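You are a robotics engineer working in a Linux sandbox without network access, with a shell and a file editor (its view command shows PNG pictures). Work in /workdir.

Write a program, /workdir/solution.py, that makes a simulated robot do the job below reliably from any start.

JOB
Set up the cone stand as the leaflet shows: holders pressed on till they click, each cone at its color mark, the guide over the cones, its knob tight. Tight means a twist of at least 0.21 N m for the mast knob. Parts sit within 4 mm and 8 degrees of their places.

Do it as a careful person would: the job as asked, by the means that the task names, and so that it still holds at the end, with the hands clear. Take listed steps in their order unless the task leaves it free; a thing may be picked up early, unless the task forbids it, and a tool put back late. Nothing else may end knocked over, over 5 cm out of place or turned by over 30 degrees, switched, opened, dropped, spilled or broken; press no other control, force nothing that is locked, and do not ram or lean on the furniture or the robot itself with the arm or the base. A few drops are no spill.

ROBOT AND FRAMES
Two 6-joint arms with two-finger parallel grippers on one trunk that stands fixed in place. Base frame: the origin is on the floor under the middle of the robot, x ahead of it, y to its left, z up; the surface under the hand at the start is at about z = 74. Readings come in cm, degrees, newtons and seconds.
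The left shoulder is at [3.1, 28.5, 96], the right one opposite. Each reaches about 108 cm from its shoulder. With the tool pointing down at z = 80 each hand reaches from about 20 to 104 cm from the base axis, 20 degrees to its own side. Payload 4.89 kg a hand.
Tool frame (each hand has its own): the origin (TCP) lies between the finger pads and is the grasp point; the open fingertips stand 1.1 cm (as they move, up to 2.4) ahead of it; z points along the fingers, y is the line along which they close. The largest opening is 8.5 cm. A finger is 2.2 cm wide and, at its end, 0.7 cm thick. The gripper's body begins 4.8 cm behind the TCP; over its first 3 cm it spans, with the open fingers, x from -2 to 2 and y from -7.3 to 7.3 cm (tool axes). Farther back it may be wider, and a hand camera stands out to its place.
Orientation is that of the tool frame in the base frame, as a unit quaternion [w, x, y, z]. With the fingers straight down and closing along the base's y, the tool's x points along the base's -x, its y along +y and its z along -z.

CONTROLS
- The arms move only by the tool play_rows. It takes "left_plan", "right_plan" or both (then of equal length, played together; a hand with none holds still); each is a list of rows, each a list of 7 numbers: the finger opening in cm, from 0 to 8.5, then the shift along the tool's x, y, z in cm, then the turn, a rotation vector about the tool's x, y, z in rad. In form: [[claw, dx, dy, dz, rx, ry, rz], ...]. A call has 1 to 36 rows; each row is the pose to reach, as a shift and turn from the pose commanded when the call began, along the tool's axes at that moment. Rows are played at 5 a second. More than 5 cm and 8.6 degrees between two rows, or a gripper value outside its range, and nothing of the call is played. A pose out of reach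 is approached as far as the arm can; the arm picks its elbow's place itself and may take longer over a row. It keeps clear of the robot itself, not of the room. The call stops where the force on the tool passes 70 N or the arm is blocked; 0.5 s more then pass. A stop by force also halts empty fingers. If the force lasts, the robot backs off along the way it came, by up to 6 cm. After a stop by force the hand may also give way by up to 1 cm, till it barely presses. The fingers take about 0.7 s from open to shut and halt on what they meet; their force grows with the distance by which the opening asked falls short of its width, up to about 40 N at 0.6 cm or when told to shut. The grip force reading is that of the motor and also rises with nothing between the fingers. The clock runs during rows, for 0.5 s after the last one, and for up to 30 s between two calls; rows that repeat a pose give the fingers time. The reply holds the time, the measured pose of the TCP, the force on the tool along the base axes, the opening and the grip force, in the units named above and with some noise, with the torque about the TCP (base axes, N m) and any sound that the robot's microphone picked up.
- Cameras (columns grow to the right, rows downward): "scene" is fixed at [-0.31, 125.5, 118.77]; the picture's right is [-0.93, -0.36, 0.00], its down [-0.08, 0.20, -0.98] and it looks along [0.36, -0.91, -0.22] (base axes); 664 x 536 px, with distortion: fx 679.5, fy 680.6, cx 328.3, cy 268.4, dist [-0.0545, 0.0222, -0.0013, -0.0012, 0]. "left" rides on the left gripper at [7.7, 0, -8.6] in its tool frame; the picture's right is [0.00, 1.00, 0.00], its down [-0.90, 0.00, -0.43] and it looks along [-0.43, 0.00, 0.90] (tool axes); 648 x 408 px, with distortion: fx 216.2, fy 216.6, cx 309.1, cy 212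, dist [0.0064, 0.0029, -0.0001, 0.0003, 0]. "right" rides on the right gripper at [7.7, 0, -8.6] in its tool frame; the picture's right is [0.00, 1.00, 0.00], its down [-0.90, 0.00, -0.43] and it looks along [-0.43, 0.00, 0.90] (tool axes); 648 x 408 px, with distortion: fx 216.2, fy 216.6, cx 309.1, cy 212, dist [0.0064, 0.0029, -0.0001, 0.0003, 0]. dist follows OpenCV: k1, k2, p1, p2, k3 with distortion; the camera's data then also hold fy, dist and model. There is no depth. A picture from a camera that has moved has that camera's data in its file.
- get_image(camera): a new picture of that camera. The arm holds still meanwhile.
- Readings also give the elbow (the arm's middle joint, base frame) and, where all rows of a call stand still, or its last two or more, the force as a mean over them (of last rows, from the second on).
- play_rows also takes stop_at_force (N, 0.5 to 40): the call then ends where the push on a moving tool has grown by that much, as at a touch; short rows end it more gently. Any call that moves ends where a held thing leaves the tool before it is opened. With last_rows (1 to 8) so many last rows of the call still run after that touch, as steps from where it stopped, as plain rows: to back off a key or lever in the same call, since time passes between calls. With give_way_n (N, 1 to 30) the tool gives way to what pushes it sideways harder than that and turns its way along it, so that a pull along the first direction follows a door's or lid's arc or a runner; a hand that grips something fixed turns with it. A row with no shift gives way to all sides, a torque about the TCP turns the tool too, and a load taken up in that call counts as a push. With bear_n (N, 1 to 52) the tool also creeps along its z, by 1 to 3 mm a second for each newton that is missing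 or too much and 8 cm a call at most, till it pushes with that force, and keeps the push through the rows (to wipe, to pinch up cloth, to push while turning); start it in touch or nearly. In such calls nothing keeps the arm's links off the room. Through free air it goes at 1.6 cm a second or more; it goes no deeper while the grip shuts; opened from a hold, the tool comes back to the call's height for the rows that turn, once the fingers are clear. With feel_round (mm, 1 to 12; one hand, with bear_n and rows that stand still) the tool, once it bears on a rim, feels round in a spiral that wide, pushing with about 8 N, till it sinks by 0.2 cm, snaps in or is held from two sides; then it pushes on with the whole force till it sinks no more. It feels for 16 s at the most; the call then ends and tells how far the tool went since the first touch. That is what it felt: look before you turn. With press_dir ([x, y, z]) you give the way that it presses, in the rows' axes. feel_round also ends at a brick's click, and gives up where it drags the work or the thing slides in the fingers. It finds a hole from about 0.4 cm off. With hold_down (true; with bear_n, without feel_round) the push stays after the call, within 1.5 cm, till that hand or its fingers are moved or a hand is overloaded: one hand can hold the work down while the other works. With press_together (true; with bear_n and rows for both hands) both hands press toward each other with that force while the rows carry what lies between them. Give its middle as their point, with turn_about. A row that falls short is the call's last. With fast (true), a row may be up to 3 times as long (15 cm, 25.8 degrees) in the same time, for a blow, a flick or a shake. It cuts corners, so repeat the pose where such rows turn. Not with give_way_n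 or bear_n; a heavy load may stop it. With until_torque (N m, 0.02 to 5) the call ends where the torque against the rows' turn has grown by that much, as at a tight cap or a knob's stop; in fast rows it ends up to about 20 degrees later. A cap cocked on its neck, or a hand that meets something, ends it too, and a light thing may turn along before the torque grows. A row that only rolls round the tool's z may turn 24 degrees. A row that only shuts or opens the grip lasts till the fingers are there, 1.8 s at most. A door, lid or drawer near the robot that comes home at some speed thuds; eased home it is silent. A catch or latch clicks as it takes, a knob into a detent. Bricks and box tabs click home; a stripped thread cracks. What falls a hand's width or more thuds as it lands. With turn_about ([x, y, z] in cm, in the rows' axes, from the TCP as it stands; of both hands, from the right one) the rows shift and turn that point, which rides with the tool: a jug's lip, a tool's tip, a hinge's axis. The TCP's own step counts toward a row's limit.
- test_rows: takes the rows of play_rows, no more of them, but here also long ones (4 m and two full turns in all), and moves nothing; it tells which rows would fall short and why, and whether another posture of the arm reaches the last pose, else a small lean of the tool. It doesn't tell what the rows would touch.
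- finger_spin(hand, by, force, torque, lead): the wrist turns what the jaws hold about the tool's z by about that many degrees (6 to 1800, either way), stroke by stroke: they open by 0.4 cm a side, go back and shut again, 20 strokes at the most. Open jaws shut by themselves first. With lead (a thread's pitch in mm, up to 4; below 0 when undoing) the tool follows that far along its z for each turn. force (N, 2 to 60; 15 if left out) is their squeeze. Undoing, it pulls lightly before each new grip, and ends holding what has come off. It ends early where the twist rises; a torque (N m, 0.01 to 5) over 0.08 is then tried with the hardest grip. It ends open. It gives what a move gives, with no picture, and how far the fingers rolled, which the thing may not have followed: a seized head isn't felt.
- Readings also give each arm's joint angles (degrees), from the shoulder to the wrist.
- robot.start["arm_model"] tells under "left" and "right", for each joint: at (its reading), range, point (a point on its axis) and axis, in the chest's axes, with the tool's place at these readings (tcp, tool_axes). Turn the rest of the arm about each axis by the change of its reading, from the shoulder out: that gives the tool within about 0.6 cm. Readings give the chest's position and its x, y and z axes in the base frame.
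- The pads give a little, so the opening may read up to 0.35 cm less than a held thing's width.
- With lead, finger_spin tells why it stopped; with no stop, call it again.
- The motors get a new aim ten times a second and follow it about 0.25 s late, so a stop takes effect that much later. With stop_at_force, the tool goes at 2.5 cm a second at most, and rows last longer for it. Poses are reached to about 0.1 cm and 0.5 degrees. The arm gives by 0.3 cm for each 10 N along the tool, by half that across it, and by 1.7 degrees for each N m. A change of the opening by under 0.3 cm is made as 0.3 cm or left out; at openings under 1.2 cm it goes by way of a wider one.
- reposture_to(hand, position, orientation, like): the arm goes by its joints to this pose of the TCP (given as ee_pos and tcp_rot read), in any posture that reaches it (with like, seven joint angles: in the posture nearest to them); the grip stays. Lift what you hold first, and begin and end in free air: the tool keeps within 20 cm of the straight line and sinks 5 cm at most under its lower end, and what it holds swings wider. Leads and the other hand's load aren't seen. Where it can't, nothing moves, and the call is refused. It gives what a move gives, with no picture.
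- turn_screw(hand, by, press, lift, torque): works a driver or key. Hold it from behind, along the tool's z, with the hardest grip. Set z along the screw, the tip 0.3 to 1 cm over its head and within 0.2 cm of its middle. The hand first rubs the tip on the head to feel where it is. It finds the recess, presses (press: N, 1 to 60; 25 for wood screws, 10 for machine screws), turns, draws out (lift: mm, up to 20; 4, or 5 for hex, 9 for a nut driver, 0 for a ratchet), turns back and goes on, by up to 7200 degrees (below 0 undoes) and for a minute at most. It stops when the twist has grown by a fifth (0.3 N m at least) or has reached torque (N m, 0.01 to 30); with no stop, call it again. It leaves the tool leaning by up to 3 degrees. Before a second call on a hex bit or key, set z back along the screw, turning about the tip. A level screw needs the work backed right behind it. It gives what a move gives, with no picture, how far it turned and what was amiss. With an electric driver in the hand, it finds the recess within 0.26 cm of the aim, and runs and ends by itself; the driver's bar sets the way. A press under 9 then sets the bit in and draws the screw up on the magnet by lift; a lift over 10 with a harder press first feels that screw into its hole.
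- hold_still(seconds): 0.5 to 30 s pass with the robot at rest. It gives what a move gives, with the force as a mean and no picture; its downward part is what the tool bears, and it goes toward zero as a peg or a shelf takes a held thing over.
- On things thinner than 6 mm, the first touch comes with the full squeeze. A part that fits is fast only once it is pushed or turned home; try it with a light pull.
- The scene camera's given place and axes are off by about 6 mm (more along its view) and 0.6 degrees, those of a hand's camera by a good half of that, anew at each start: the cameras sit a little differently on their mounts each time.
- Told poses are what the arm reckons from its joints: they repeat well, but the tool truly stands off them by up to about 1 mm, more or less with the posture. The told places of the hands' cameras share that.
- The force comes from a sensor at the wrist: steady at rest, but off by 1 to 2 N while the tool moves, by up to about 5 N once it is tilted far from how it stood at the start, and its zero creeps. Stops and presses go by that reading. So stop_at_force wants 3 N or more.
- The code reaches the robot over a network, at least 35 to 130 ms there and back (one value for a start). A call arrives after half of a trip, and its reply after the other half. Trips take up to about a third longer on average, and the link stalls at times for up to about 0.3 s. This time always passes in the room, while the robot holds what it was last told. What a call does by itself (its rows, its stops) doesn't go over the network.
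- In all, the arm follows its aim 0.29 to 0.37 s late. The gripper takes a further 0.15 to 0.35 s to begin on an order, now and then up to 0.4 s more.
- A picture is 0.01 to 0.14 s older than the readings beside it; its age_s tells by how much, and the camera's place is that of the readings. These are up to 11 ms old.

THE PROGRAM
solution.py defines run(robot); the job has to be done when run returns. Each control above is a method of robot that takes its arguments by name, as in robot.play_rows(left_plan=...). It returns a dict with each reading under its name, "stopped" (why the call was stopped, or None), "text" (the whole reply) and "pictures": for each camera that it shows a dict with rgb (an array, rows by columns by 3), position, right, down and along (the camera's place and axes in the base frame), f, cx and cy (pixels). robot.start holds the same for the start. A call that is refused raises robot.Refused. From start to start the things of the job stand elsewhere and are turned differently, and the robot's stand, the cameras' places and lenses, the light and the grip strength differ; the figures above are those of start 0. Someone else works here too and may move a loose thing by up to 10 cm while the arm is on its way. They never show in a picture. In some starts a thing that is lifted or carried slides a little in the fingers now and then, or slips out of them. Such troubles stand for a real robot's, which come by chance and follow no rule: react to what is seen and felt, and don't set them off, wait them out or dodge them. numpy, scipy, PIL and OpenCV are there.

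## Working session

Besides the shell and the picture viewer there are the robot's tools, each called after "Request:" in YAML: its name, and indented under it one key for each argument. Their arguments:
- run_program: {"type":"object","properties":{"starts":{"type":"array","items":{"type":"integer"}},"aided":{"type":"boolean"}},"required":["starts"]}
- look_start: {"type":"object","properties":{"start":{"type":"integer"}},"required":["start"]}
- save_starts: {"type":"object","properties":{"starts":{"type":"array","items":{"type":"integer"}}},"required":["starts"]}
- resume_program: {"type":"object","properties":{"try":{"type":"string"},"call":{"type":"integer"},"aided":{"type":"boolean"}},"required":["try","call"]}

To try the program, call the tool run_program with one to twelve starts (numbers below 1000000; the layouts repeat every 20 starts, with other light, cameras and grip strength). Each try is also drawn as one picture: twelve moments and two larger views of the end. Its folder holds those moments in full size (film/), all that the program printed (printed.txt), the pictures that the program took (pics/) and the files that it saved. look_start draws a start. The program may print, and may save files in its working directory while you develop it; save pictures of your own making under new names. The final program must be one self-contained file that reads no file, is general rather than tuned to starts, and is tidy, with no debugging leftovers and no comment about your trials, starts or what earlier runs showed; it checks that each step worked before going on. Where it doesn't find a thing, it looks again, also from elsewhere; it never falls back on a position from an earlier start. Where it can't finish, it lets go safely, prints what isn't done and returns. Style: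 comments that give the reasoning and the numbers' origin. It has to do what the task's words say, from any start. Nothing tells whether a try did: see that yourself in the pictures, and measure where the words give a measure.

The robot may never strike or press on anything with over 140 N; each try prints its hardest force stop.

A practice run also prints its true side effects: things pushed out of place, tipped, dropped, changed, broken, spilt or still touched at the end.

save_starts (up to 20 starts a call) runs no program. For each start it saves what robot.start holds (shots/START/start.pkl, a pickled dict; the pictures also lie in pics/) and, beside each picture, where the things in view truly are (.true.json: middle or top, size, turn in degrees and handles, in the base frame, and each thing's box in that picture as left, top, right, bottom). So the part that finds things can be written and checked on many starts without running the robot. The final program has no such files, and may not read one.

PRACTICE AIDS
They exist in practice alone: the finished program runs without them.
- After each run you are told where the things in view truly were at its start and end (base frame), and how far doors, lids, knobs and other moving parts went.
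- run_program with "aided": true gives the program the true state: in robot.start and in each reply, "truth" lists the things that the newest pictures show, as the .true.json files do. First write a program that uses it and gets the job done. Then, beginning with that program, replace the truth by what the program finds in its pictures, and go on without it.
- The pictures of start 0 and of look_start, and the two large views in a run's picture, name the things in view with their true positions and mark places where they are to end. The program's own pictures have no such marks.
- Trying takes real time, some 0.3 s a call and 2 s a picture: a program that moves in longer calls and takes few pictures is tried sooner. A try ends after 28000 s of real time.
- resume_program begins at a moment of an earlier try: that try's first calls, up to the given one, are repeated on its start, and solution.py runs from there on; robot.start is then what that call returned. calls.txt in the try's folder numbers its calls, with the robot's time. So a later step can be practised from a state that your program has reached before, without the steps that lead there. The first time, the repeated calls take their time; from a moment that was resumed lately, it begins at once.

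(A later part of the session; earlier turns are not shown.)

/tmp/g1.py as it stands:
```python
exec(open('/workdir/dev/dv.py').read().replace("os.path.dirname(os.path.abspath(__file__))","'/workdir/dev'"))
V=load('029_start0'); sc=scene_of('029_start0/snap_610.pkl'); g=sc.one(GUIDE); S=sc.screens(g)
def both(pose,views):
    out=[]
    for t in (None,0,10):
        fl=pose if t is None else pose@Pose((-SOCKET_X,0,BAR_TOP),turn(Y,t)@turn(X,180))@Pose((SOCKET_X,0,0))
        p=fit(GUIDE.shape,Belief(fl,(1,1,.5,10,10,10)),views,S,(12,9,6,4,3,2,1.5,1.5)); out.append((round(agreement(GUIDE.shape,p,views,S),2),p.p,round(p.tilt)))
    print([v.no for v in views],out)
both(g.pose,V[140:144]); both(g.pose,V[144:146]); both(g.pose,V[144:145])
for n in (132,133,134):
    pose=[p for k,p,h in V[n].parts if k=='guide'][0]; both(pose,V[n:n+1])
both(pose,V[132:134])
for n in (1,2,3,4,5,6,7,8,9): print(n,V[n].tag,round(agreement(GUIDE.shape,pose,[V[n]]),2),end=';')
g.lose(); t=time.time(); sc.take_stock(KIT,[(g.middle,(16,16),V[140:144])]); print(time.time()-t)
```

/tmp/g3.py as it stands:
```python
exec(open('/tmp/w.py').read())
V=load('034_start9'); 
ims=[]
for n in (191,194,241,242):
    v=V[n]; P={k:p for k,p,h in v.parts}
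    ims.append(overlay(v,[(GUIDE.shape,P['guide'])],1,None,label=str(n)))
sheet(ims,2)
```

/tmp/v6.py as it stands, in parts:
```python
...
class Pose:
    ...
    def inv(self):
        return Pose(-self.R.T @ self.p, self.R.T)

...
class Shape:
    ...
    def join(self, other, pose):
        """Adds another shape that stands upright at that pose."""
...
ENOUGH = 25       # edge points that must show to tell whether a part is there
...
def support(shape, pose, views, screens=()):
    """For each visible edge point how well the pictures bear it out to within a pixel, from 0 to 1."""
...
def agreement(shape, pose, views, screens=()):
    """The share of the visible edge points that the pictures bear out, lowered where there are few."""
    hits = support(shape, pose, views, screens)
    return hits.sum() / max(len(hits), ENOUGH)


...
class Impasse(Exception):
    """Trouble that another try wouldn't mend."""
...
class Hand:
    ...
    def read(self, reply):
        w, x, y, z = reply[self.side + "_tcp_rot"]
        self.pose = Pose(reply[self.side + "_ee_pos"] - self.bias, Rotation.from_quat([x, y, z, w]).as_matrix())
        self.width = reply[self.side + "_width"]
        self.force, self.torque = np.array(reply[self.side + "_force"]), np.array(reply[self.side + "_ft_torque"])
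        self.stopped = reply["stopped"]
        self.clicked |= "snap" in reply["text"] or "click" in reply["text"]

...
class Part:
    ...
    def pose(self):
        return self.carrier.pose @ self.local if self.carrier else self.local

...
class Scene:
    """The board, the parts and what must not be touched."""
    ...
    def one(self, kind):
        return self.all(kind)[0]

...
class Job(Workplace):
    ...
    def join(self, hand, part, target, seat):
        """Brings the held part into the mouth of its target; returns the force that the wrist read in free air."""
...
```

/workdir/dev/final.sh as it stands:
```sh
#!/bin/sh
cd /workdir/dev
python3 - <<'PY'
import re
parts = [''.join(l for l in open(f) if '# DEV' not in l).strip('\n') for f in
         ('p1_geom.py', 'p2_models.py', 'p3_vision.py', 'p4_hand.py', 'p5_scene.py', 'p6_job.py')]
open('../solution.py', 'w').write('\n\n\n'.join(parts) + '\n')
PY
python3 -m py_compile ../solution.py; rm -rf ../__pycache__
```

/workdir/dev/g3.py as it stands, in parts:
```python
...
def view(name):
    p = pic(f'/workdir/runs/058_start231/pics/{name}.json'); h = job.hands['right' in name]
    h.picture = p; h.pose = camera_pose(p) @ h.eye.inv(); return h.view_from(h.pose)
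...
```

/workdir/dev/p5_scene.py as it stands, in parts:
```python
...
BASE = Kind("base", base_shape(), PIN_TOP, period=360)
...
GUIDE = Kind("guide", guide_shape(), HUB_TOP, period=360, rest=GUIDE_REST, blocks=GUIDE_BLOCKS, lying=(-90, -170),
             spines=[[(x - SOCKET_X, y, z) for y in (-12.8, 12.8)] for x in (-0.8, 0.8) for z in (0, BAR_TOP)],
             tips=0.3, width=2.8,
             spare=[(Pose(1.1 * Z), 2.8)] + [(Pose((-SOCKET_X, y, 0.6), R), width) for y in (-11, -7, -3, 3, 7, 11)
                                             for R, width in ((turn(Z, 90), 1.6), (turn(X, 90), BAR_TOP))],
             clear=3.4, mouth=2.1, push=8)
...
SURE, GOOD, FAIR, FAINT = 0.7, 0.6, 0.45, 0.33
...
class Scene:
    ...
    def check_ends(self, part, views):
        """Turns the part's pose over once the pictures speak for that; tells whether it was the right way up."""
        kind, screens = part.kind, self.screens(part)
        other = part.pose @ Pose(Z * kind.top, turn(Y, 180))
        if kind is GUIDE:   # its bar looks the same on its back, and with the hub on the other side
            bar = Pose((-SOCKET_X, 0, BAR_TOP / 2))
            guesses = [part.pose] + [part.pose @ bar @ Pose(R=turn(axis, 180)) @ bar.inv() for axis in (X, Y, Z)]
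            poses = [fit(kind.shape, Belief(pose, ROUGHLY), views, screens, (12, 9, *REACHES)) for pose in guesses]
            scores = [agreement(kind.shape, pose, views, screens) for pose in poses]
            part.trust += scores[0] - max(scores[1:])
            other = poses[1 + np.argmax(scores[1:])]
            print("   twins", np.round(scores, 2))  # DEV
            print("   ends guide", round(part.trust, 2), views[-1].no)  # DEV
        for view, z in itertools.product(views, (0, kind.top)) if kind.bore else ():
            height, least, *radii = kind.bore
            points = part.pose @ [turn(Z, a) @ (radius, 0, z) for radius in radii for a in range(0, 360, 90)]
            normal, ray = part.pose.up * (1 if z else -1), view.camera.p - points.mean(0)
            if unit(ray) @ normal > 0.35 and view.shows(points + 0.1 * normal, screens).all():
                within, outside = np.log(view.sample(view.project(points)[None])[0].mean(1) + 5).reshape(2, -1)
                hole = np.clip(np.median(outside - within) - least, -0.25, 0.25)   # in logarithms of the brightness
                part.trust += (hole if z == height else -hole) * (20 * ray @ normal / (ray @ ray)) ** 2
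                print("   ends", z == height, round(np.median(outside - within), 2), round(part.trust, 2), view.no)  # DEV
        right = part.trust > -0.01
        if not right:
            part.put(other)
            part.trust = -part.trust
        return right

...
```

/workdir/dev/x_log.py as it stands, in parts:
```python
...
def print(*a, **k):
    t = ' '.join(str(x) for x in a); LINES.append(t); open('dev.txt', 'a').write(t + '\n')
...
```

```bash
cd /workdir; cat > dev/g5.py <<'EOF'
import sys; sys.path.insert(0, '/workdir/dev')
from g4 import *
import g4
log = []
sp, cal = S.Scene.spot, S.calibrate
def spot(self, parts, view, doubts):
    if doubts == 2: raise Impasse('second attempt')
    t = time.time(); ok = sp(self, parts, view, doubts)
    log.append(f'  spot {ok} board {np.round(self.board.p, 2)} depth {(view.told.inv() @ view.camera).p[2]:.1f} ' + ' '.join(f'{np.round(p.pose.p, 2)} t{p.pose.tilt:.0f} y{p.pose.yaw:.1f} {agreement(p.kind.shape, p.pose, [view]):.2f}' for p in parts) + f' {time.time() - t:.1f}s')
    return ok
def calib(views, things, *a):
    m, poses = cal(views, things, *a)
    log.append(f'  cal {np.round(m.p, 2)} {[np.round(p.p, 2) for p in poses]} {np.round([agreement(t[0], p, [v]) for t, p in zip(things, poses) for v in views], 2)}')
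    return m, poses
S.Scene.spot, S.calibrate = spot, calib
def two(run):
    log.clear(); line = one(run); return line + '\n' + '\n'.join(log)
if __name__ == '__main__':
    from multiprocessing import Pool
    with Pool(2) as pool:
        for line in pool.imap(two, sys.argv[2:]): print(line, flush=True)
EOF
timeout 500 python3 dev/g5.py /tmp/v6.py 055_start210 055_start213 055_start258 056_start215 056_start217 | cut -c1-220; rm -rf __pycache__ dev/__pycache__
```

```text
055_start210 mounts [ 0.32 -0.05  0.43] [ 0.14  0.19 -0.13] | 1.2 -1.5 FAILED | -1.4 1.6 FAILED (22s)
  spot True board [70.97 -0.85 74.87] depth 0.0 [75.77 -0.8  74.9 ] t0 y0.4 0.72 [64.77 -0.85 75.88] t0 y0.1 0.80 1.6s
  cal [ 0.32 -0.05  0.43] [array([75.81, -0.21, 74.83]), array([64.98, -0.28, 75.88])] [0.82 0.84 0.85 0.84 0.86 0.81 0.91 0.92 0.9  0.8 ]
  spot True board [70.97 -0.85 74.83] depth 0.0 [75.65 -0.42 74.81] t0 y0.2 0.70 [64.83 -0.46 75.83] t0 y0.1 0.73 1.6s
  cal [ 0.14  0.19 -0.13] [array([75.88, -0.21, 74.87]), array([65.03, -0.3 , 75.92])] [0.76 0.77 0.85 0.8  0.86 0.72 0.78 0.84 0.75 0.77]
  spot True board [70.63  0.42 74.88] depth 0.0 [75.15 -0.23 74.88] t0 y1.0 0.50 [47.72  1.47 77.08] t180 y-147.2 1.00 1.4s
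  cal [-0.47  0.08 -0.33] [array([75.97, -1.95, 75.4 ]), array([48.65, -0.78, 77.12])] [0.1  0.41 0.16 0.12 0.14 0.04 0.18 0.51 0.21 0.43]
  spot True board [69.98 -1.3  74.9 ] depth 0.0 [75.33 -1.16 74.9 ] t0 y0.8 0.50 [65.01 -1.11 75.9 ] t0 y0.1 0.55 1.6s
  cal [ 0.67  0.6  -1.42] [array([75.81, -0.21, 74.83]), array([64.98, -0.28, 75.88])] [0.82 0.84 0.85 0.84 0.86 0.81 0.91 0.92 0.9  0.8 ]
  spot True board [69.98 -1.3  74.83] depth 0.7 [76.25 -0.73 74.83] t0 y1.1 0.51 [48.64  0.79 77.03] t180 y26.3 0.99 2.5s
  cal [ 0.46 -0.45  0.5 ] [array([77.89, -2.3 , 74.41]), array([51.71, -0.82, 76.89])] [0.21 0.12 0.17 0.21 0.15 0.31 0.36 0.35 0.32 0.3 ]
055_start213 mounts [-0.31  0.1  -0.27] [ 0.28  0.22 -0.19] | 1.2 -1.2 FAILED | -1.2 1.3 FAILED (22s)
  spot True board [66.15  9.31 74.82] depth 0.0 [70.75  9.71 74.81] t0 y0.5 0.75 [59.98  9.63 75.81] t0 y0.3 0.76 1.5s
  cal [-0.31  0.1  -0.27] [array([70.95,  9.64, 74.88]), array([60.11,  9.55, 75.84])] [0.85 0.85 0.83 0.84 0.87 0.8  0.88 0.93 0.83 0.81]
  spot True board [66.15  9.31 74.88] depth 0.0 [70.84  9.35 74.87] t0 y0.1 0.73 [60.03  9.31 75.88] t0 y0.3 0.63 1.6s
  cal [ 0.28  0.22 -0.19] [array([70.96,  9.66, 74.91]), array([60.11,  9.63, 75.95])] [0.76 0.73 0.81 0.86 0.84 0.7  0.74 0.75 0.82 0.78]
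  spot True board [65.55  8.55 74.98] depth 0.0 [70.14  9.38 74.98] t0 y1.3 0.59 [59.01  9.22 75.99] t0 y1.1 0.57 2.2s
  cal [0.24 0.33 1.24] [array([70.95,  9.64, 74.88]), array([60.11,  9.55, 75.84])] [0.84 0.84 0.83 0.84 0.87 0.8  0.88 0.93 0.83 0.81]
  spot True board [65.55  8.55 74.88] depth 0.0 [71.6   8.69 74.87] t0 y0.3 0.58 [44.82  6.49 77.08] t180 y-74.3 0.99 2.1s
  cal [-1.29 -0.3  -1.25] [array([72.98,  9.59, 75.18]), array([46.28,  7.15, 76.76])] [0.17 0.21 0.82 0.15 0.05 0.06 0.08 0.22 0.17 0.15]
  spot True board [67.01  9.4  74.9 ] depth 0.0 [72.   10.06 74.89] t0 y0.4 0.62 [45.47  7.8  77.1 ] t180 y-8.8 1.00 1.5s
  cal [-0.35 -0.19 -1.17] [array([72.63, 11.57, 74.98]), array([47.32,  9.41, 77.04])] [0.18 0.16 0.16 0.14 0.15 0.53 0.62 0.95 0.57 0.68]
055_start258 mounts [ 0.33  0.15 -0.19] [ 0.54 -0.11 -0.49] | 1.5 -1.2 FAILED | -1.0 1.0 0.01 0.01 base 0.00 (19s)
  spot True board [71.52 10.43 74.8 ] depth 0.0 [76.27 10.54 74.78] t0 y-0.2 0.72 [65.5  10.56 75.8 ] t0 y-0.2 0.71 1.4s
  cal [ 0.33  0.15 -0.19] [array([76.25, 11.  , 74.85]), array([65.4 , 10.99, 75.89])] [0.76 0.77 0.85 0.79 0.84 0.72 0.71 0.83 0.75 0.75]
  spot True board [71.52 10.43 74.85] depth 0.0 [76.26 10.63 74.84] t0 y-0.1 0.64 [65.47 10.74 75.84] t0 y-0.0 0.69 1.4s
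  cal [ 0.54 -0.11 -0.49] [array([76.33, 10.99, 74.93]), array([65.47, 10.98, 75.99])] [0.85 0.78 0.85 0.77 0.86 0.82 0.71 0.85 0.69 0.76]
  spot True board [72.63 11.16 74.86] depth 0.0 [74.99 11.06 74.87] t0 y-0.1 0.49 [47.36  8.75 77.06] t180 y83.4 0.99 1.4s
  cal [-1.34  0.61  0.34] [array([77.01, 10.46, 75.63]), array([49.95,  8.91, 76.93])] [0.28 0.75 0.23 0.11 0.24 0.06 0.21 0.5  0.1  0.23]
  spot True board [71.56 11.29 74.92] depth 0.0 [77.23 10.25 74.92] t0 y-0.1 0.57 [66.61 10.21 75.92] t0 y-0.1 0.61 1.3s
  cal [ 0.57 -0.77 -1.03] [array([76.25, 11.  , 74.84]), array([65.4 , 10.99, 75.89])] [0.76 0.77 0.85 0.8  0.84 0.72 0.71 0.83 0.75 0.75]
  spot True board [71.56 11.29 74.84] depth 0.0 [76.51 11.54 74.85] t0 y0.4 0.47 [65.25 11.4  75.85] t0 y0.2 0.46 1.3s
  cal [-0.78 -0.16  1.04] [array([76.33, 10.99, 74.93]), array([65.47, 10.98, 75.99])] [0.85 0.78 0.85 0.76 0.86 0.82 0.71 0.84 0.69 0.76]
056_start215 mounts [ 0.11 -0.09  0.24] [0.28 0.07 0.47] | 1.6 -1.5 0.01 0.01 base 0.00 | -1.6 1.4 FAILED (24s)
  spot True board [71.66  6.18 74.93] depth 0.0 [76.36  6.   74.94] t0 y-0.3 0.74 [65.48  6.06 75.94] t0 y-0.3 0.73 1.3s
  cal [ 0.11 -0.09  0.24] [array([76.32,  5.98, 74.85]), array([65.48,  6.02, 75.82])] [0.78 0.78 0.87 0.8  0.85 0.74 0.77 0.88 0.78 0.78]
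  spot True board [71.66  6.18 74.85] depth 0.0 [76.23  5.88 74.87] t0 y-0.1 0.67 [65.18  5.89 75.86] t0 y-0.0 0.69 1.3s
  cal [0.28 0.07 0.47] [array([76.15,  6.17, 74.89]), array([65.31,  6.17, 75.94])] [0.8  0.79 0.88 0.82 0.88 0.77 0.77 0.86 0.8  0.75]
  spot True board [71.73  6.9  74.91] depth 1.4 [77.29  5.34 74.92] t0 y-0.6 0.61 [66.28  5.51 75.92] t0 y-0.7 0.71 5.0s
  cal [ 0.66 -0.73  1.59] [array([76.32,  5.98, 74.86]), array([65.48,  6.02, 75.81])] [0.78 0.78 0.87 0.8  0.85 0.74 0.77 0.87 0.78 0.78]
  spot True board [71.73  6.9  74.86] depth 0.0 [76.39  6.41 74.85] t0 y-0.4 0.52 [65.69  6.44 75.85] t0 y-0.1 0.45 1.4s
  cal [-0.07  0.13 -1.52] [array([76.15,  6.16, 74.89]), array([65.31,  6.17, 75.94])] [0.8  0.79 0.88 0.82 0.88 0.76 0.77 0.86 0.8  0.75]
  spot True board [70.68  5.34 74.91] depth -0.7 [76.67  6.1  74.9 ] t0 y-1.1 0.53 [50.08  4.61 77.11] t180 y-110.1 1.00 3.7s
  cal [ 0.2  -0.44  0.14] [array([78.87,  7.25, 74.54]), array([52.76,  5.85, 76.88])] [0.12 0.1  0.17 0.08 0.11 0.36 0.37 0.06 0.11 0.03]
056_start217 mounts [-0.06  0.2   0.75] [ 0.12  0.15 -0.72] | 1.4 -1.5 FAILED | -1.0 1.4 0.00 0.01 base 0.00 (19s)
  spot True board [61.24 10.69 74.97] depth 0.0 [66.09 10.89 74.99] t0 y0.1 0.65 [55.07 10.86 75.99] t0 y0.1 0.67 1.4s
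  cal [-0.06  0.2   0.75] [array([66.53, 10.98, 74.88]), array([55.68, 10.95, 75.91])] [0.8  0.81 0.89 0.83 0.88 0.78 0.8  0.94 0.83 0.8 ]
  spot True board [61.24 10.69 74.88] depth 0.0 [66.49 10.66 74.87] t0 y0.0 0.64 [55.82 10.64 75.87] t0 y0.1 0.68 1.4s
  cal [ 0.12  0.15 -0.72] [array([66.52, 10.95, 74.98]), array([55.67, 10.9 , 75.98])] [0.82 0.83 0.85 0.84 0.88 0.79 0.86 0.96 0.86 0.83]
  spot True board [61.35  9.3  74.92] depth 0.0 [65.8  10.46 74.93] t0 y1.0 0.47 [38.36  8.03 77.13] t180 y-175.2 1.00 1.2s
  cal [-0.24  1.78  1.72] [array([67.85, 10.08, 75.43]), array([42.11,  8.25, 77.11])] [0.54 0.1  0.72 0.07 0.68 0.03 0.15 0.51 0.34 0.35]
  spot True board [62.35 11.44 74.76] depth 0.0 [66.84 10.15 74.75] t0 y0.3 0.55 [56.37 10.1  75.76] t0 y0.1 0.55 1.4s
  cal [ 0.58  0.39 -1.01] [array([66.52, 10.98, 74.88]), array([55.68, 10.95, 75.91])] [0.81 0.81 0.89 0.83 0.88 0.78 0.8  0.94 0.83 0.8 ]
  spot True board [62.35 11.44 74.88] depth 0.7 [66.65 11.71 74.89] t0 y0.2 0.60 [55.37 11.65 75.88] t0 y0.3 0.54 2.4s
  cal [-0.76 -0.59  1.36] [array([66.52, 10.95, 74.98]), array([55.67, 10.9 , 75.97])] [0.82 0.83 0.86 0.84 0.88 0.79 0.86 0.96 0.86 0.83]
```

```bash
cd /workdir; python3 - <<'EOF'
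p='dev/p5_scene.py'; s=open(p).read()
old='''            scores = [agreement(kind.shape, pose, views, screens) for pose in poses]
'''
new='''            # Each edge point speaks for or against a pose, so that none wins by lying mostly outside the pictures.
            hits = [support(kind.shape, pose, views, screens) for pose in poses]
            scores = [(each - FAINT).sum() / max(*map(len, hits), ENOUGH) for each in hits]
'''
assert s.count(old)==1
open(p,'w').write(s.replace(old,new))
EOF
cd dev && ./final.sh; cd ..; cp solution.py /tmp/v6.py; diff solution.py final_v5.py
cat >> dev/g3.py <<'EOF'
for name in ('010_left', '014_left', '018_left', '022_left'):
    v = view(name); sc = Scene(board); parts = sc.one(BASE), sc.one(GUIDE)
    print('SPOT', name, sc.spot(parts, v, 1), (v.told.inv() @ v.camera).p.round(1), [(p.pose.p.round(1), round(p.pose.tilt), round(agreement(p.kind.shape, p.pose, [v]), 2), round(p.trust, 2)) for p in parts])
EOF
python3 dev/g3.py /tmp/v6.py | grep SPOT
timeout 520 python3 dev/g5.py /tmp/v6.py $(ls runs | grep -E '^05[568]_' | grep -v 231) > /tmp/g5.txt; grep mounts /tmp/g5.txt | cut -c1-170; grep -c t180 /tmp/g5.txt; rm -rf __pycache__ dev/__pycache__
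```

```text
1269,1281d1268
<     def spot(self, parts, view, doubts):
<         """Looks for these parts round the board's middle with a camera that isn't calibrated yet.
< 
<         It may sit over a cm from its told place along its view; a fit forgives the wrong scale of about half that.
<         """
<         for depth in (0, 0.7, -0.7, 1.4, -1.4):
<             view.camera = view.told @ Pose(depth * Z)
<             if self.take_stock([part.kind for part in parts], [(self.board.p, (20, 22), [view])], doubts, GOOD):
<                 return True
<             for part in parts:
<                 part.lose()
<         return False
< 
1320,1322c1307
<             # Each edge point speaks for or against a pose, so that none wins by lying mostly outside the pictures.
<             hits = [support(kind.shape, pose, views, screens) for pose in poses]
<             scores = [(each - FAINT).sum() / max(*map(len, hits), ENOUGH) for each in hits]
---
>             scores = [agreement(kind.shape, pose, views, screens) for pose in poses]
1501c1486
<             if not scene.spot(parts, first, 2 if attempt else 1):
---
>             if not scene.take_stock((BASE, GUIDE), [(scene.board.p, (20, 22), [first])], 2 if attempt else 1, GOOD):
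SPOT 010_left True [-0.   0.   0.7] [(array([71.5,  5.3, 74.9]), 0, np.float64(0.73), 0.15), (array([60.6,  5.3, 75.9]), 0, np.float64(0.64), np.float64(0.17))]
SPOT 014_left True [-0.   0.   0.7] [(array([71.5,  5.3, 74.9]), 0, np.float64(0.75), 0.15), (array([60.6,  5.2, 75.9]), 0, np.float64(0.64), np.float64(0.14))]
SPOT 018_left True [0. 0. 0.] [(array([71.4,  5.1, 74.9]), 0, np.float64(0.58), 0.15), (array([60.1,  5. , 75.9]), 0, np.float64(0.46), np.float64(0.05))]
SPOT 022_left True [-0.  -0.   0.7] [(array([71.5,  5.2, 74.9]), 0, np.float64(0.78), 0.15), (array([60.5,  5.1, 75.9]), 0, np.float64(0.64), np.float64(0.13))]
055_start210 mounts [ 0.32 -0.05  0.43] [ 0.14  0.19 -0.13] | 1.2 -1.5 FAILED | -1.4 1.6 FAILED (22s)
055_start211 mounts [-0.21 -0.21 -0.27] [-0.33 -0.    0.33] | 1.1 -1.1 0.01 0.01 base 0.00 | -1.3 1.0 0.00 0.01 base 0.00 (29s)
055_start212 mounts [ 0.26  0.08 -0.29] [-0.09 -0.01  0.5 ] | 1.3 -1.1 0.01 0.00 base 0.00 | -1.1 1.2 0.00 0.00 base 0.00 (30s)
055_start213 mounts [-0.31  0.1  -0.27] [ 0.28  0.22 -0.19] | 1.2 -1.2 FAILED | -1.2 1.3 FAILED (20s)
055_start221 mounts [ 0.08  0.26 -0.29] [-0.07  0.39 -0.79] | 1.5 -1.1 0.01 0.00 base 0.00 | -1.3 1.5 0.01 0.01 base 0.00 (27s)
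055_start226 mounts [-0.31  0.15  0.02] [-0.36  0.05 -0.1 ] | 1.6 -1.5 0.01 0.00 base 0.00 | -1.3 1.0 0.00 0.00 base 0.00 (27s)
055_start227 mounts [-0.11 -0.    0.38] [ 0.37  0.27 -0.22] | 1.1 -1.1 0.00 0.00 base 0.00 | -1.2 1.4 0.00 0.01 base 0.00 (26s)
055_start236 mounts [-0.08 -0.08  0.72] [0.09 0.15 0.23] | 1.6 -1.1 0.00 0.00 base 0.00 | -1.1 1.2 0.01 0.00 base 0.00 (28s)
055_start238 mounts [-0.22  0.14 -0.37] [0.01 0.39 0.3 ] | 1.6 -1.4 0.01 0.00 base 0.00 | -1.5 1.0 0.01 0.00 base 0.00 (25s)
055_start241 mounts [0.3  0.09 0.06] [ 0.02 -0.15 -0.58] | 1.4 -1.3 0.00 0.00 base 0.00 | -1.5 1.6 0.01 0.00 base 0.00 (27s)
055_start246 mounts [-0.12  0.12 -0.8 ] [0.04 0.3  0.12] | 1.5 -1.1 0.00 0.01 base 0.00 | -1.3 1.1 0.01 0.02 base 0.00 (26s)
055_start258 mounts [ 0.33  0.15 -0.19] [ 0.54 -0.11 -0.49] | 1.5 -1.2 FAILED | -1.0 1.0 0.01 0.01 base 0.00 (19s)
056_start214 mounts [-0.2   0.25  0.34] [-0.09 -0.22  0.45] | 1.0 -1.3 0.01 0.01 base 0.00 | -1.3 1.3 0.02 0.01 base 0.00 (24s)
056_start215 mounts [ 0.11 -0.09  0.24] [0.28 0.07 0.47] | 1.6 -1.5 0.01 0.01 base 0.00 | -1.6 1.4 FAILED (27s)
056_start217 mounts [-0.06  0.2   0.75] [ 0.12  0.15 -0.72] | 1.4 -1.5 FAILED | -1.0 1.4 0.00 0.01 base 0.00 (21s)
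056_start219 mounts [ 0.32 -0.26 -0.6 ] [ 0.07 -0.23  0.11] | 1.5 -1.4 0.01 0.00 base 0.00 | -1.0 1.6 0.00 0.00 base 0.00 (29s)
056_start220 mounts [ 0.04 -0.1  -0.04] [0.17 0.05 0.47] | 1.5 -1.5 0.00 0.00 base 0.00 | -1.5 1.3 0.00 0.00 base 0.00 (26s)
056_start222 mounts [-0.33 -0.13 -0.06] [-0.24  0.   -0.16] | 1.4 -1.3 0.00 0.01 base 0.00 | -1.3 1.4 0.00 0.00 base 0.00 (29s)
056_start223 mounts [ 0.23 -0.14 -0.51] [ 0.21 -0.37 -0.12] | 1.4 -1.2 FAILED | -1.3 1.4 0.01 0.01 base 0.00 (26s)
056_start224 mounts [ 0.14  0.07 -0.2 ] [ 0.26 -0.13  0.58] | 1.4 -1.2 0.01 0.00 base 0.00 | -1.1 1.4 FAILED (20s)
056_start225 mounts [0.15 0.17 0.44] [-0.22  0.29  0.21] | 1.6 -1.2 0.00 0.00 base 0.00 | -1.3 1.5 0.01 0.00 base 0.00 (26s)
056_start228 mounts [ 0.14  0.33 -0.08] [-0.17 -0.24  0.18] | 1.3 -1.1 0.01 0.01 base 0.00 | -1.0 1.6 0.02 0.01 base 0.01 (24s)
056_start229 mounts [-0.01  0.21 -0.6 ] [ 0.08  0.34 -0.12] | 1.0 -1.2 0.01 0.00 base 0.00 | -1.6 1.5 FAILED (16s)
056_start261 mounts [ 0.    0.27 -0.09] [-0.14  0.24  0.36] | 1.5 -1.5 0.00 0.01 base 0.00 | -1.2 1.4 0.01 0.01 base 0.00 (27s)
058_start230 mounts [-0.11 -0.23 -0.47] [0.42 0.05 0.42] | 1.5 -1.2 0.01 0.01 base 0.00 | -1.4 1.3 0.01 0.01 base 0.00 (28s)
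058_start232 mounts [ 0.   0.  -0.4] [ 0.03 -0.09 -0.22] | 1.3 -1.3 0.01 0.00 base 0.00 | -1.4 1.3 FAILED (17s)
058_start233 mounts [0.15 0.44 0.04] [-0.03 -0.07 -0.14] | 1.1 -1.1 0.00 0.00 base 0.00 | -1.3 1.3 FAILED (19s)
058_start234 mounts [-0.15  0.06  0.68] [ 0.03 -0.1  -0.12] | 1.2 -1.3 0.00 0.00 base 0.00 | -1.5 1.6 0.00 0.00 base 0.00 (24s)
058_start235 mounts [-0.13  0.06 -0.26] [0.01 0.33 0.23] | 1.0 -1.4 FAILED | -1.5 1.5 FAILED (27s)
058_start237 mounts [ 0.23 -0.36  0.53] [ 0.12 -0.23 -0.35] | 1.1 -1.2 0.00 0.01 base 0.00 | -1.2 1.1 0.00 0.01 base 0.00 (26s)
058_start239 mounts [-0.31  0.08  0.27] [-0.34  0.07  0.41] | 1.4 -1.6 0.00 0.00 base 0.00 | -1.1 1.1 0.00 0.00 base 0.00 (28s)
058_start240 mounts [ 0.03  0.05 -0.35] [0.18 0.15 0.05] | 1.1 -1.5 0.01 0.00 base 0.00 | -1.3 1.4 0.00 0.01 base 0.00 (25s)
058_start242 mounts [-0.07  0.06  0.15] [ 0.41 -0.09 -0.02] | 1.3 -1.4 0.01 0.01 base 0.00 | -1.5 1.6 0.01 0.01 base 0.00 (27s)
058_start244 mounts [ 0.28 -0.1   0.19] [-0.07 -0.4  -0.07] | 1.2 -1.4 0.01 0.00 base 0.00 | -1.3 1.1 FAILED (24s)
058_start245 mounts [0.22 0.06 0.16] [ 0.04 -0.17 -0.24] | 1.1 -1.1 0.00 0.00 base 0.00 | -1.4 1.2 0.00 0.01 base 0.00 (31s)
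0
```

```bash
cd /workdir; python3 - <<'EOF'
import re
blocks=open('/tmp/g5.txt').read().split('\n05')
for b in blocks:
    if 'FAILED' in b.split('\n')[0]:
        L=b.split('\n'); print(L[0][:120])
        for i,l in enumerate(L[1:],1):
            if l.startswith('  cal'):
                sc=[float(x) for x in re.findall(r'[\d.]+', l.split('] [')[-1])]
                if min(sc[-10:])<0.45: print(L[i-1][:200]); print(l[:200])
            if 'spot False' in l: print(l[:200])
EOF
grep -n "def yaw" -A6 solution.py; grep -n "def guide_shape" -A26 solution.py
```

```text
055_start210 mounts [ 0.32 -0.05  0.43] [ 0.14  0.19 -0.13] | 1.2 -1.5 FAILED | -1.4 1.6 FAILED (22s)
  spot True board [70.63  0.42 74.88] depth 0.0 [75.15 -0.23 74.88] t0 y1.0 0.50 [60.51  1.69 75.88] t0 y1.0 0.53 1.7s
  cal [-0.51 -0.65 -2.73] [array([75.14, -1.12, 74.7 ]), array([61.49,  1.06, 75.76])] [0.36 0.15 0.24 0.24 0.17 0.07 0.05 0.39 0.14 0.34]
  spot True board [69.98 -1.3  74.83] depth 0.7 [76.25 -0.73 74.83] t0 y1.1 0.51 [61.43  1.05 75.83] t0 y1.2 0.55 2.6s
  cal [-0.31 -0.2  -1.61] [array([76.63, -1.77, 73.93]), array([63.03, -0.38, 76.16])] [0.57 0.18 0.13 0.15 0.15 0.08 0.12 0.29 0.26 0.05]
5_start213 mounts [-0.31  0.1  -0.27] [ 0.28  0.22 -0.19] | 1.2 -1.2 FAILED | -1.2 1.3 FAILED (20s)
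  spot True board [65.55  8.55 74.88] depth 0.0 [71.6   8.69 74.87] t0 y0.3 0.58 [57.62  6.51 75.89] t0 y0.1 0.55 1.4s
  cal [ 0.57 -0.56 -1.13] [array([74.12, 11.67, 74.85]), array([60.13,  9.63, 76.01])] [0.09 0.19 0.07 0.14 0.1  0.7  0.75 0.75 0.82 0.77]
  spot True board [67.01  9.4  74.9 ] depth 0.0 [72.   10.06 74.89] t0 y0.4 0.62 [58.27  7.9  75.9 ] t0 y0.5 0.56 1.5s
  cal [-0.34 -0.12 -1.14] [array([74.03, 11.64, 74.85]), array([60.13,  9.54, 75.86])] [0.16 0.08 0.16 0.09 0.11 0.8  0.89 0.93 0.84 0.8 ]
5_start258 mounts [ 0.33  0.15 -0.19] [ 0.54 -0.11 -0.49] | 1.5 -1.2 FAILED | -1.0 1.0 0.01 0.01 base 0.00 (19s)
  spot True board [72.63 11.16 74.86] depth 0.0 [74.99 11.06 74.87] t0 y-0.1 0.49 [60.16  8.85 75.86] t0 y0.4 0.53 1.3s
  cal [-0.26  0.71 -3.48] [array([76.23, 12.47, 74.86]), array([61.77, 10.3 , 76.53])] [0.29 0.19 0.15 0.13 0.15 0.08 0.2  0.21 0.15 0.07]
6_start215 mounts [ 0.11 -0.09  0.24] [0.28 0.07 0.47] | 1.6 -1.5 0.01 0.01 base 0.00 | -1.6 1.4 FAILED (27s)
  spot True board [70.68  5.34 74.91] depth -0.7 [76.67  6.1  74.9 ] t0 y-1.1 0.53 [62.88  4.35 75.91] t0 y-1.2 0.52 4.6s
  cal [-0.46  0.29 -1.53] [array([79.37,  7.98, 74.86]), array([65.5 ,  6.01, 75.84])] [0.17 0.1  0.13 0.11 0.11 0.73 0.77 0.88 0.8  0.77]
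6_start217 mounts [-0.06  0.2   0.75] [ 0.12  0.15 -0.72] | 1.4 -1.5 FAILED | -1.0 1.4 0.00 0.01 base 0.00 (21s)
  spot True board [61.35  9.3  74.92] depth 0.0 [65.8  10.46 74.93] t0 y1.0 0.47 [51.17  8.2  75.93] t0 y0.8 0.53 1.3s
  cal [ 1.11  0.8  -1.53] [array([66.88, 12.29, 74.56]), array([53.82, 11.06, 75.81])] [0.26 0.19 0.21 0.21 0.19 0.08 0.29 0.42 0.07 0.3 ]
6_start223 mounts [ 0.23 -0.14 -0.51] [ 0.21 -0.37 -0.12] | 1.4 -1.2 FAILED | -1.3 1.4 0.01 0.01 base 0.00 (26s)
  spot True board [61.34 -1.85 74.91] depth 0.0 [66.39 -1.91 74.91] t0 y1.4 0.52 [53.24 -0.14 77.18] t163 y163.4 0.60 1.7s
  cal [-0.75 -0.18  2.21] [array([69.22, -4.34, 74.48]), array([56.02, -2.7 , 76.67])] [0.11 0.11 0.11 0.13 0.11 0.22 0.21 0.13 0.39 0.1 ]
6_start224 mounts [ 0.14  0.07 -0.2 ] [ 0.26 -0.13  0.58] | 1.4 -1.2 0.01 0.00 base 0.00 | -1.1 1.4 FAILED (20s)
  spot True board [51.56 10.19 74.89] depth 0.0 [55.93 10.49 74.88] t0 y0.3 0.49 [29.39 12.19 77.08] t162 y0.7 0.98 1.4s
  cal [ 0.07 -0.16 -0.34] [array([57.53,  8.23, 74.34]), array([31.43, 10.16, 75.56])] [0.11 0.14 0.09 0.14 0.14 0.44 0.11 0.48 0.06 0.01]
6_start229 mounts [-0.01  0.21 -0.6 ] [ 0.08  0.34 -0.12] | 1.0 -1.2 0.01 0.00 base 0.00 | -1.6 1.5 FAILED (16s)
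8_start232 mounts [ 0.   0.  -0.4] [ 0.03 -0.09 -0.22] | 1.3 -1.3 0.01 0.00 base 0.00 | -1.4 1.3 FAILED (17s)
8_start233 mounts [0.15 0.44 0.04] [-0.03 -0.07 -0.14] | 1.1 -1.1 0.00 0.00 base 0.00 | -1.3 1.3 FAILED (19s)
  spot True board [66.81  9.7  74.9 ] depth 0.0 [71.58  9.21 74.89] t0 y0.5 0.51 [44.85  6.69 75.92] t17 y-179.0 0.98 1.5s
  cal [ 0.05 -0.38 -1.88] [array([72.59, 11.35, 74.5 ]), array([46.38,  8.88, 75.87])] [0.23 0.14 0.18 0.13 0.15 0.35 0.33 0.01 0.43 0.27]
8_start235 mounts [-0.13  0.06 -0.26] [0.01 0.33 0.23] | 1.0 -1.4 FAILED | -1.5 1.5 FAILED (27s)
  spot True board [71.84  5.32 74.87] depth 0.0 [77.32  5.16 74.87] t0 y-0.2 0.58 [63.51  3.17 75.87] t0 y-0.3 0.59 2.3s
  cal [ 0.59 -0.26 -1.38] [array([79.31,  7.91, 75.02]), array([65.52,  5.89, 75.96])] [0.08 0.11 0.18 0.11 0.12 0.84 0.86 0.96 0.82 0.8 ]
  spot True board [71.64  5.97 74.87] depth 0.7 [76.56  6.2  74.88] t0 y-0.6 0.53 [61.75  4.26 75.87] t0 y-0.1 0.54 2.5s
  cal [ 0.49 -0.96 -2.21] [array([77.15,  7.97, 74.88]), array([63.15,  6.07, 75.63])] [0.26 0.16 0.22 0.26 0.17 0.16 0.38 0.41 0.06 0.28]
8_start244 mounts [ 0.28 -0.1   0.19] [-0.07 -0.4  -0.07] | 1.2 -1.4 0.01 0.00 base 0.00 | -1.3 1.1 FAILED (24s)
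  spot True board [51.21 10.02 74.89] depth 0.0 [56.16 10.32 74.89] t0 y-0.2 0.46 [41.47 12.43 75.89] t0 y-0.2 0.54 1.3s
  cal [-0.61  0.35 -1.53] [array([57.03,  9.12, 75.41]), array([44.04, 10.25, 75.78])] [0.19 0.17 0.13 0.15 0.1  0.06 0.38 0.44 0.32 0.3 ]
75:    def yaw(self):
76-        return np.degrees(np.arctan2(self.R[1, 0] - self.R[0, 1], self.R[0, 0] + self.R[1, 1]))
77-
78-    @property
79-    def up(self):
80-        return self.R[:, 2]
81-
325:def guide_shape():
326-    """A hub, an arm and a bar with four eyes, all flush at the foot."""
327-    s = Shape(0.3)
328-    s.prism(square(2.78), 0, HUB_TOP, uprights=EITHER)
329-    s.outline(square(2.7), 0)   # drawn in a little, so that it shows only when the guide lies on its back
330-    s.solid(rectangle(-SOCKET_X, -1.39, -0.7, 0.7), 0, BAR_TOP)
331-    for z in (0, HUB_TOP):
332-        s.outline(square(1.25), z, DARK)
333-    for side, z in itertools.product((1, -1), (0, BAR_TOP)):
334-        s.line((0.8 - SOCKET_X, 0.66 * side, z), (-1.4, 0.66 * side, z), Y * side)
335-    s.spacing = 0.5
336-    s.prism(rectangle(-SOCKET_X - 0.8, -SOCKET_X + 0.8, -12.8, 12.8), 0, BAR_TOP, BRIGHT, BRIGHT)
337-    for y, z in itertools.product(PIN_Y, (0, BAR_TOP)):
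338-        s.circle(0.33, z, DARK, (-SOCKET_X, y))
339-    return s
340-
341-
342-def knob_shape():
343-    s = Shape(0.2)
344-    s.barrel(1.44, 0, 1.48, KNOB_TOP - 0.3, DARK)
345-    s.barrel(1.48, KNOB_TOP - 0.3, 1.2, KNOB_TOP, None)
346-    s.circle(1.42, 0.08, DARK)
347-    s.circle(1.2, KNOB_TOP)
348-    return s
349-
350-
351-def block_shape(z0, z1, *outlines):
```

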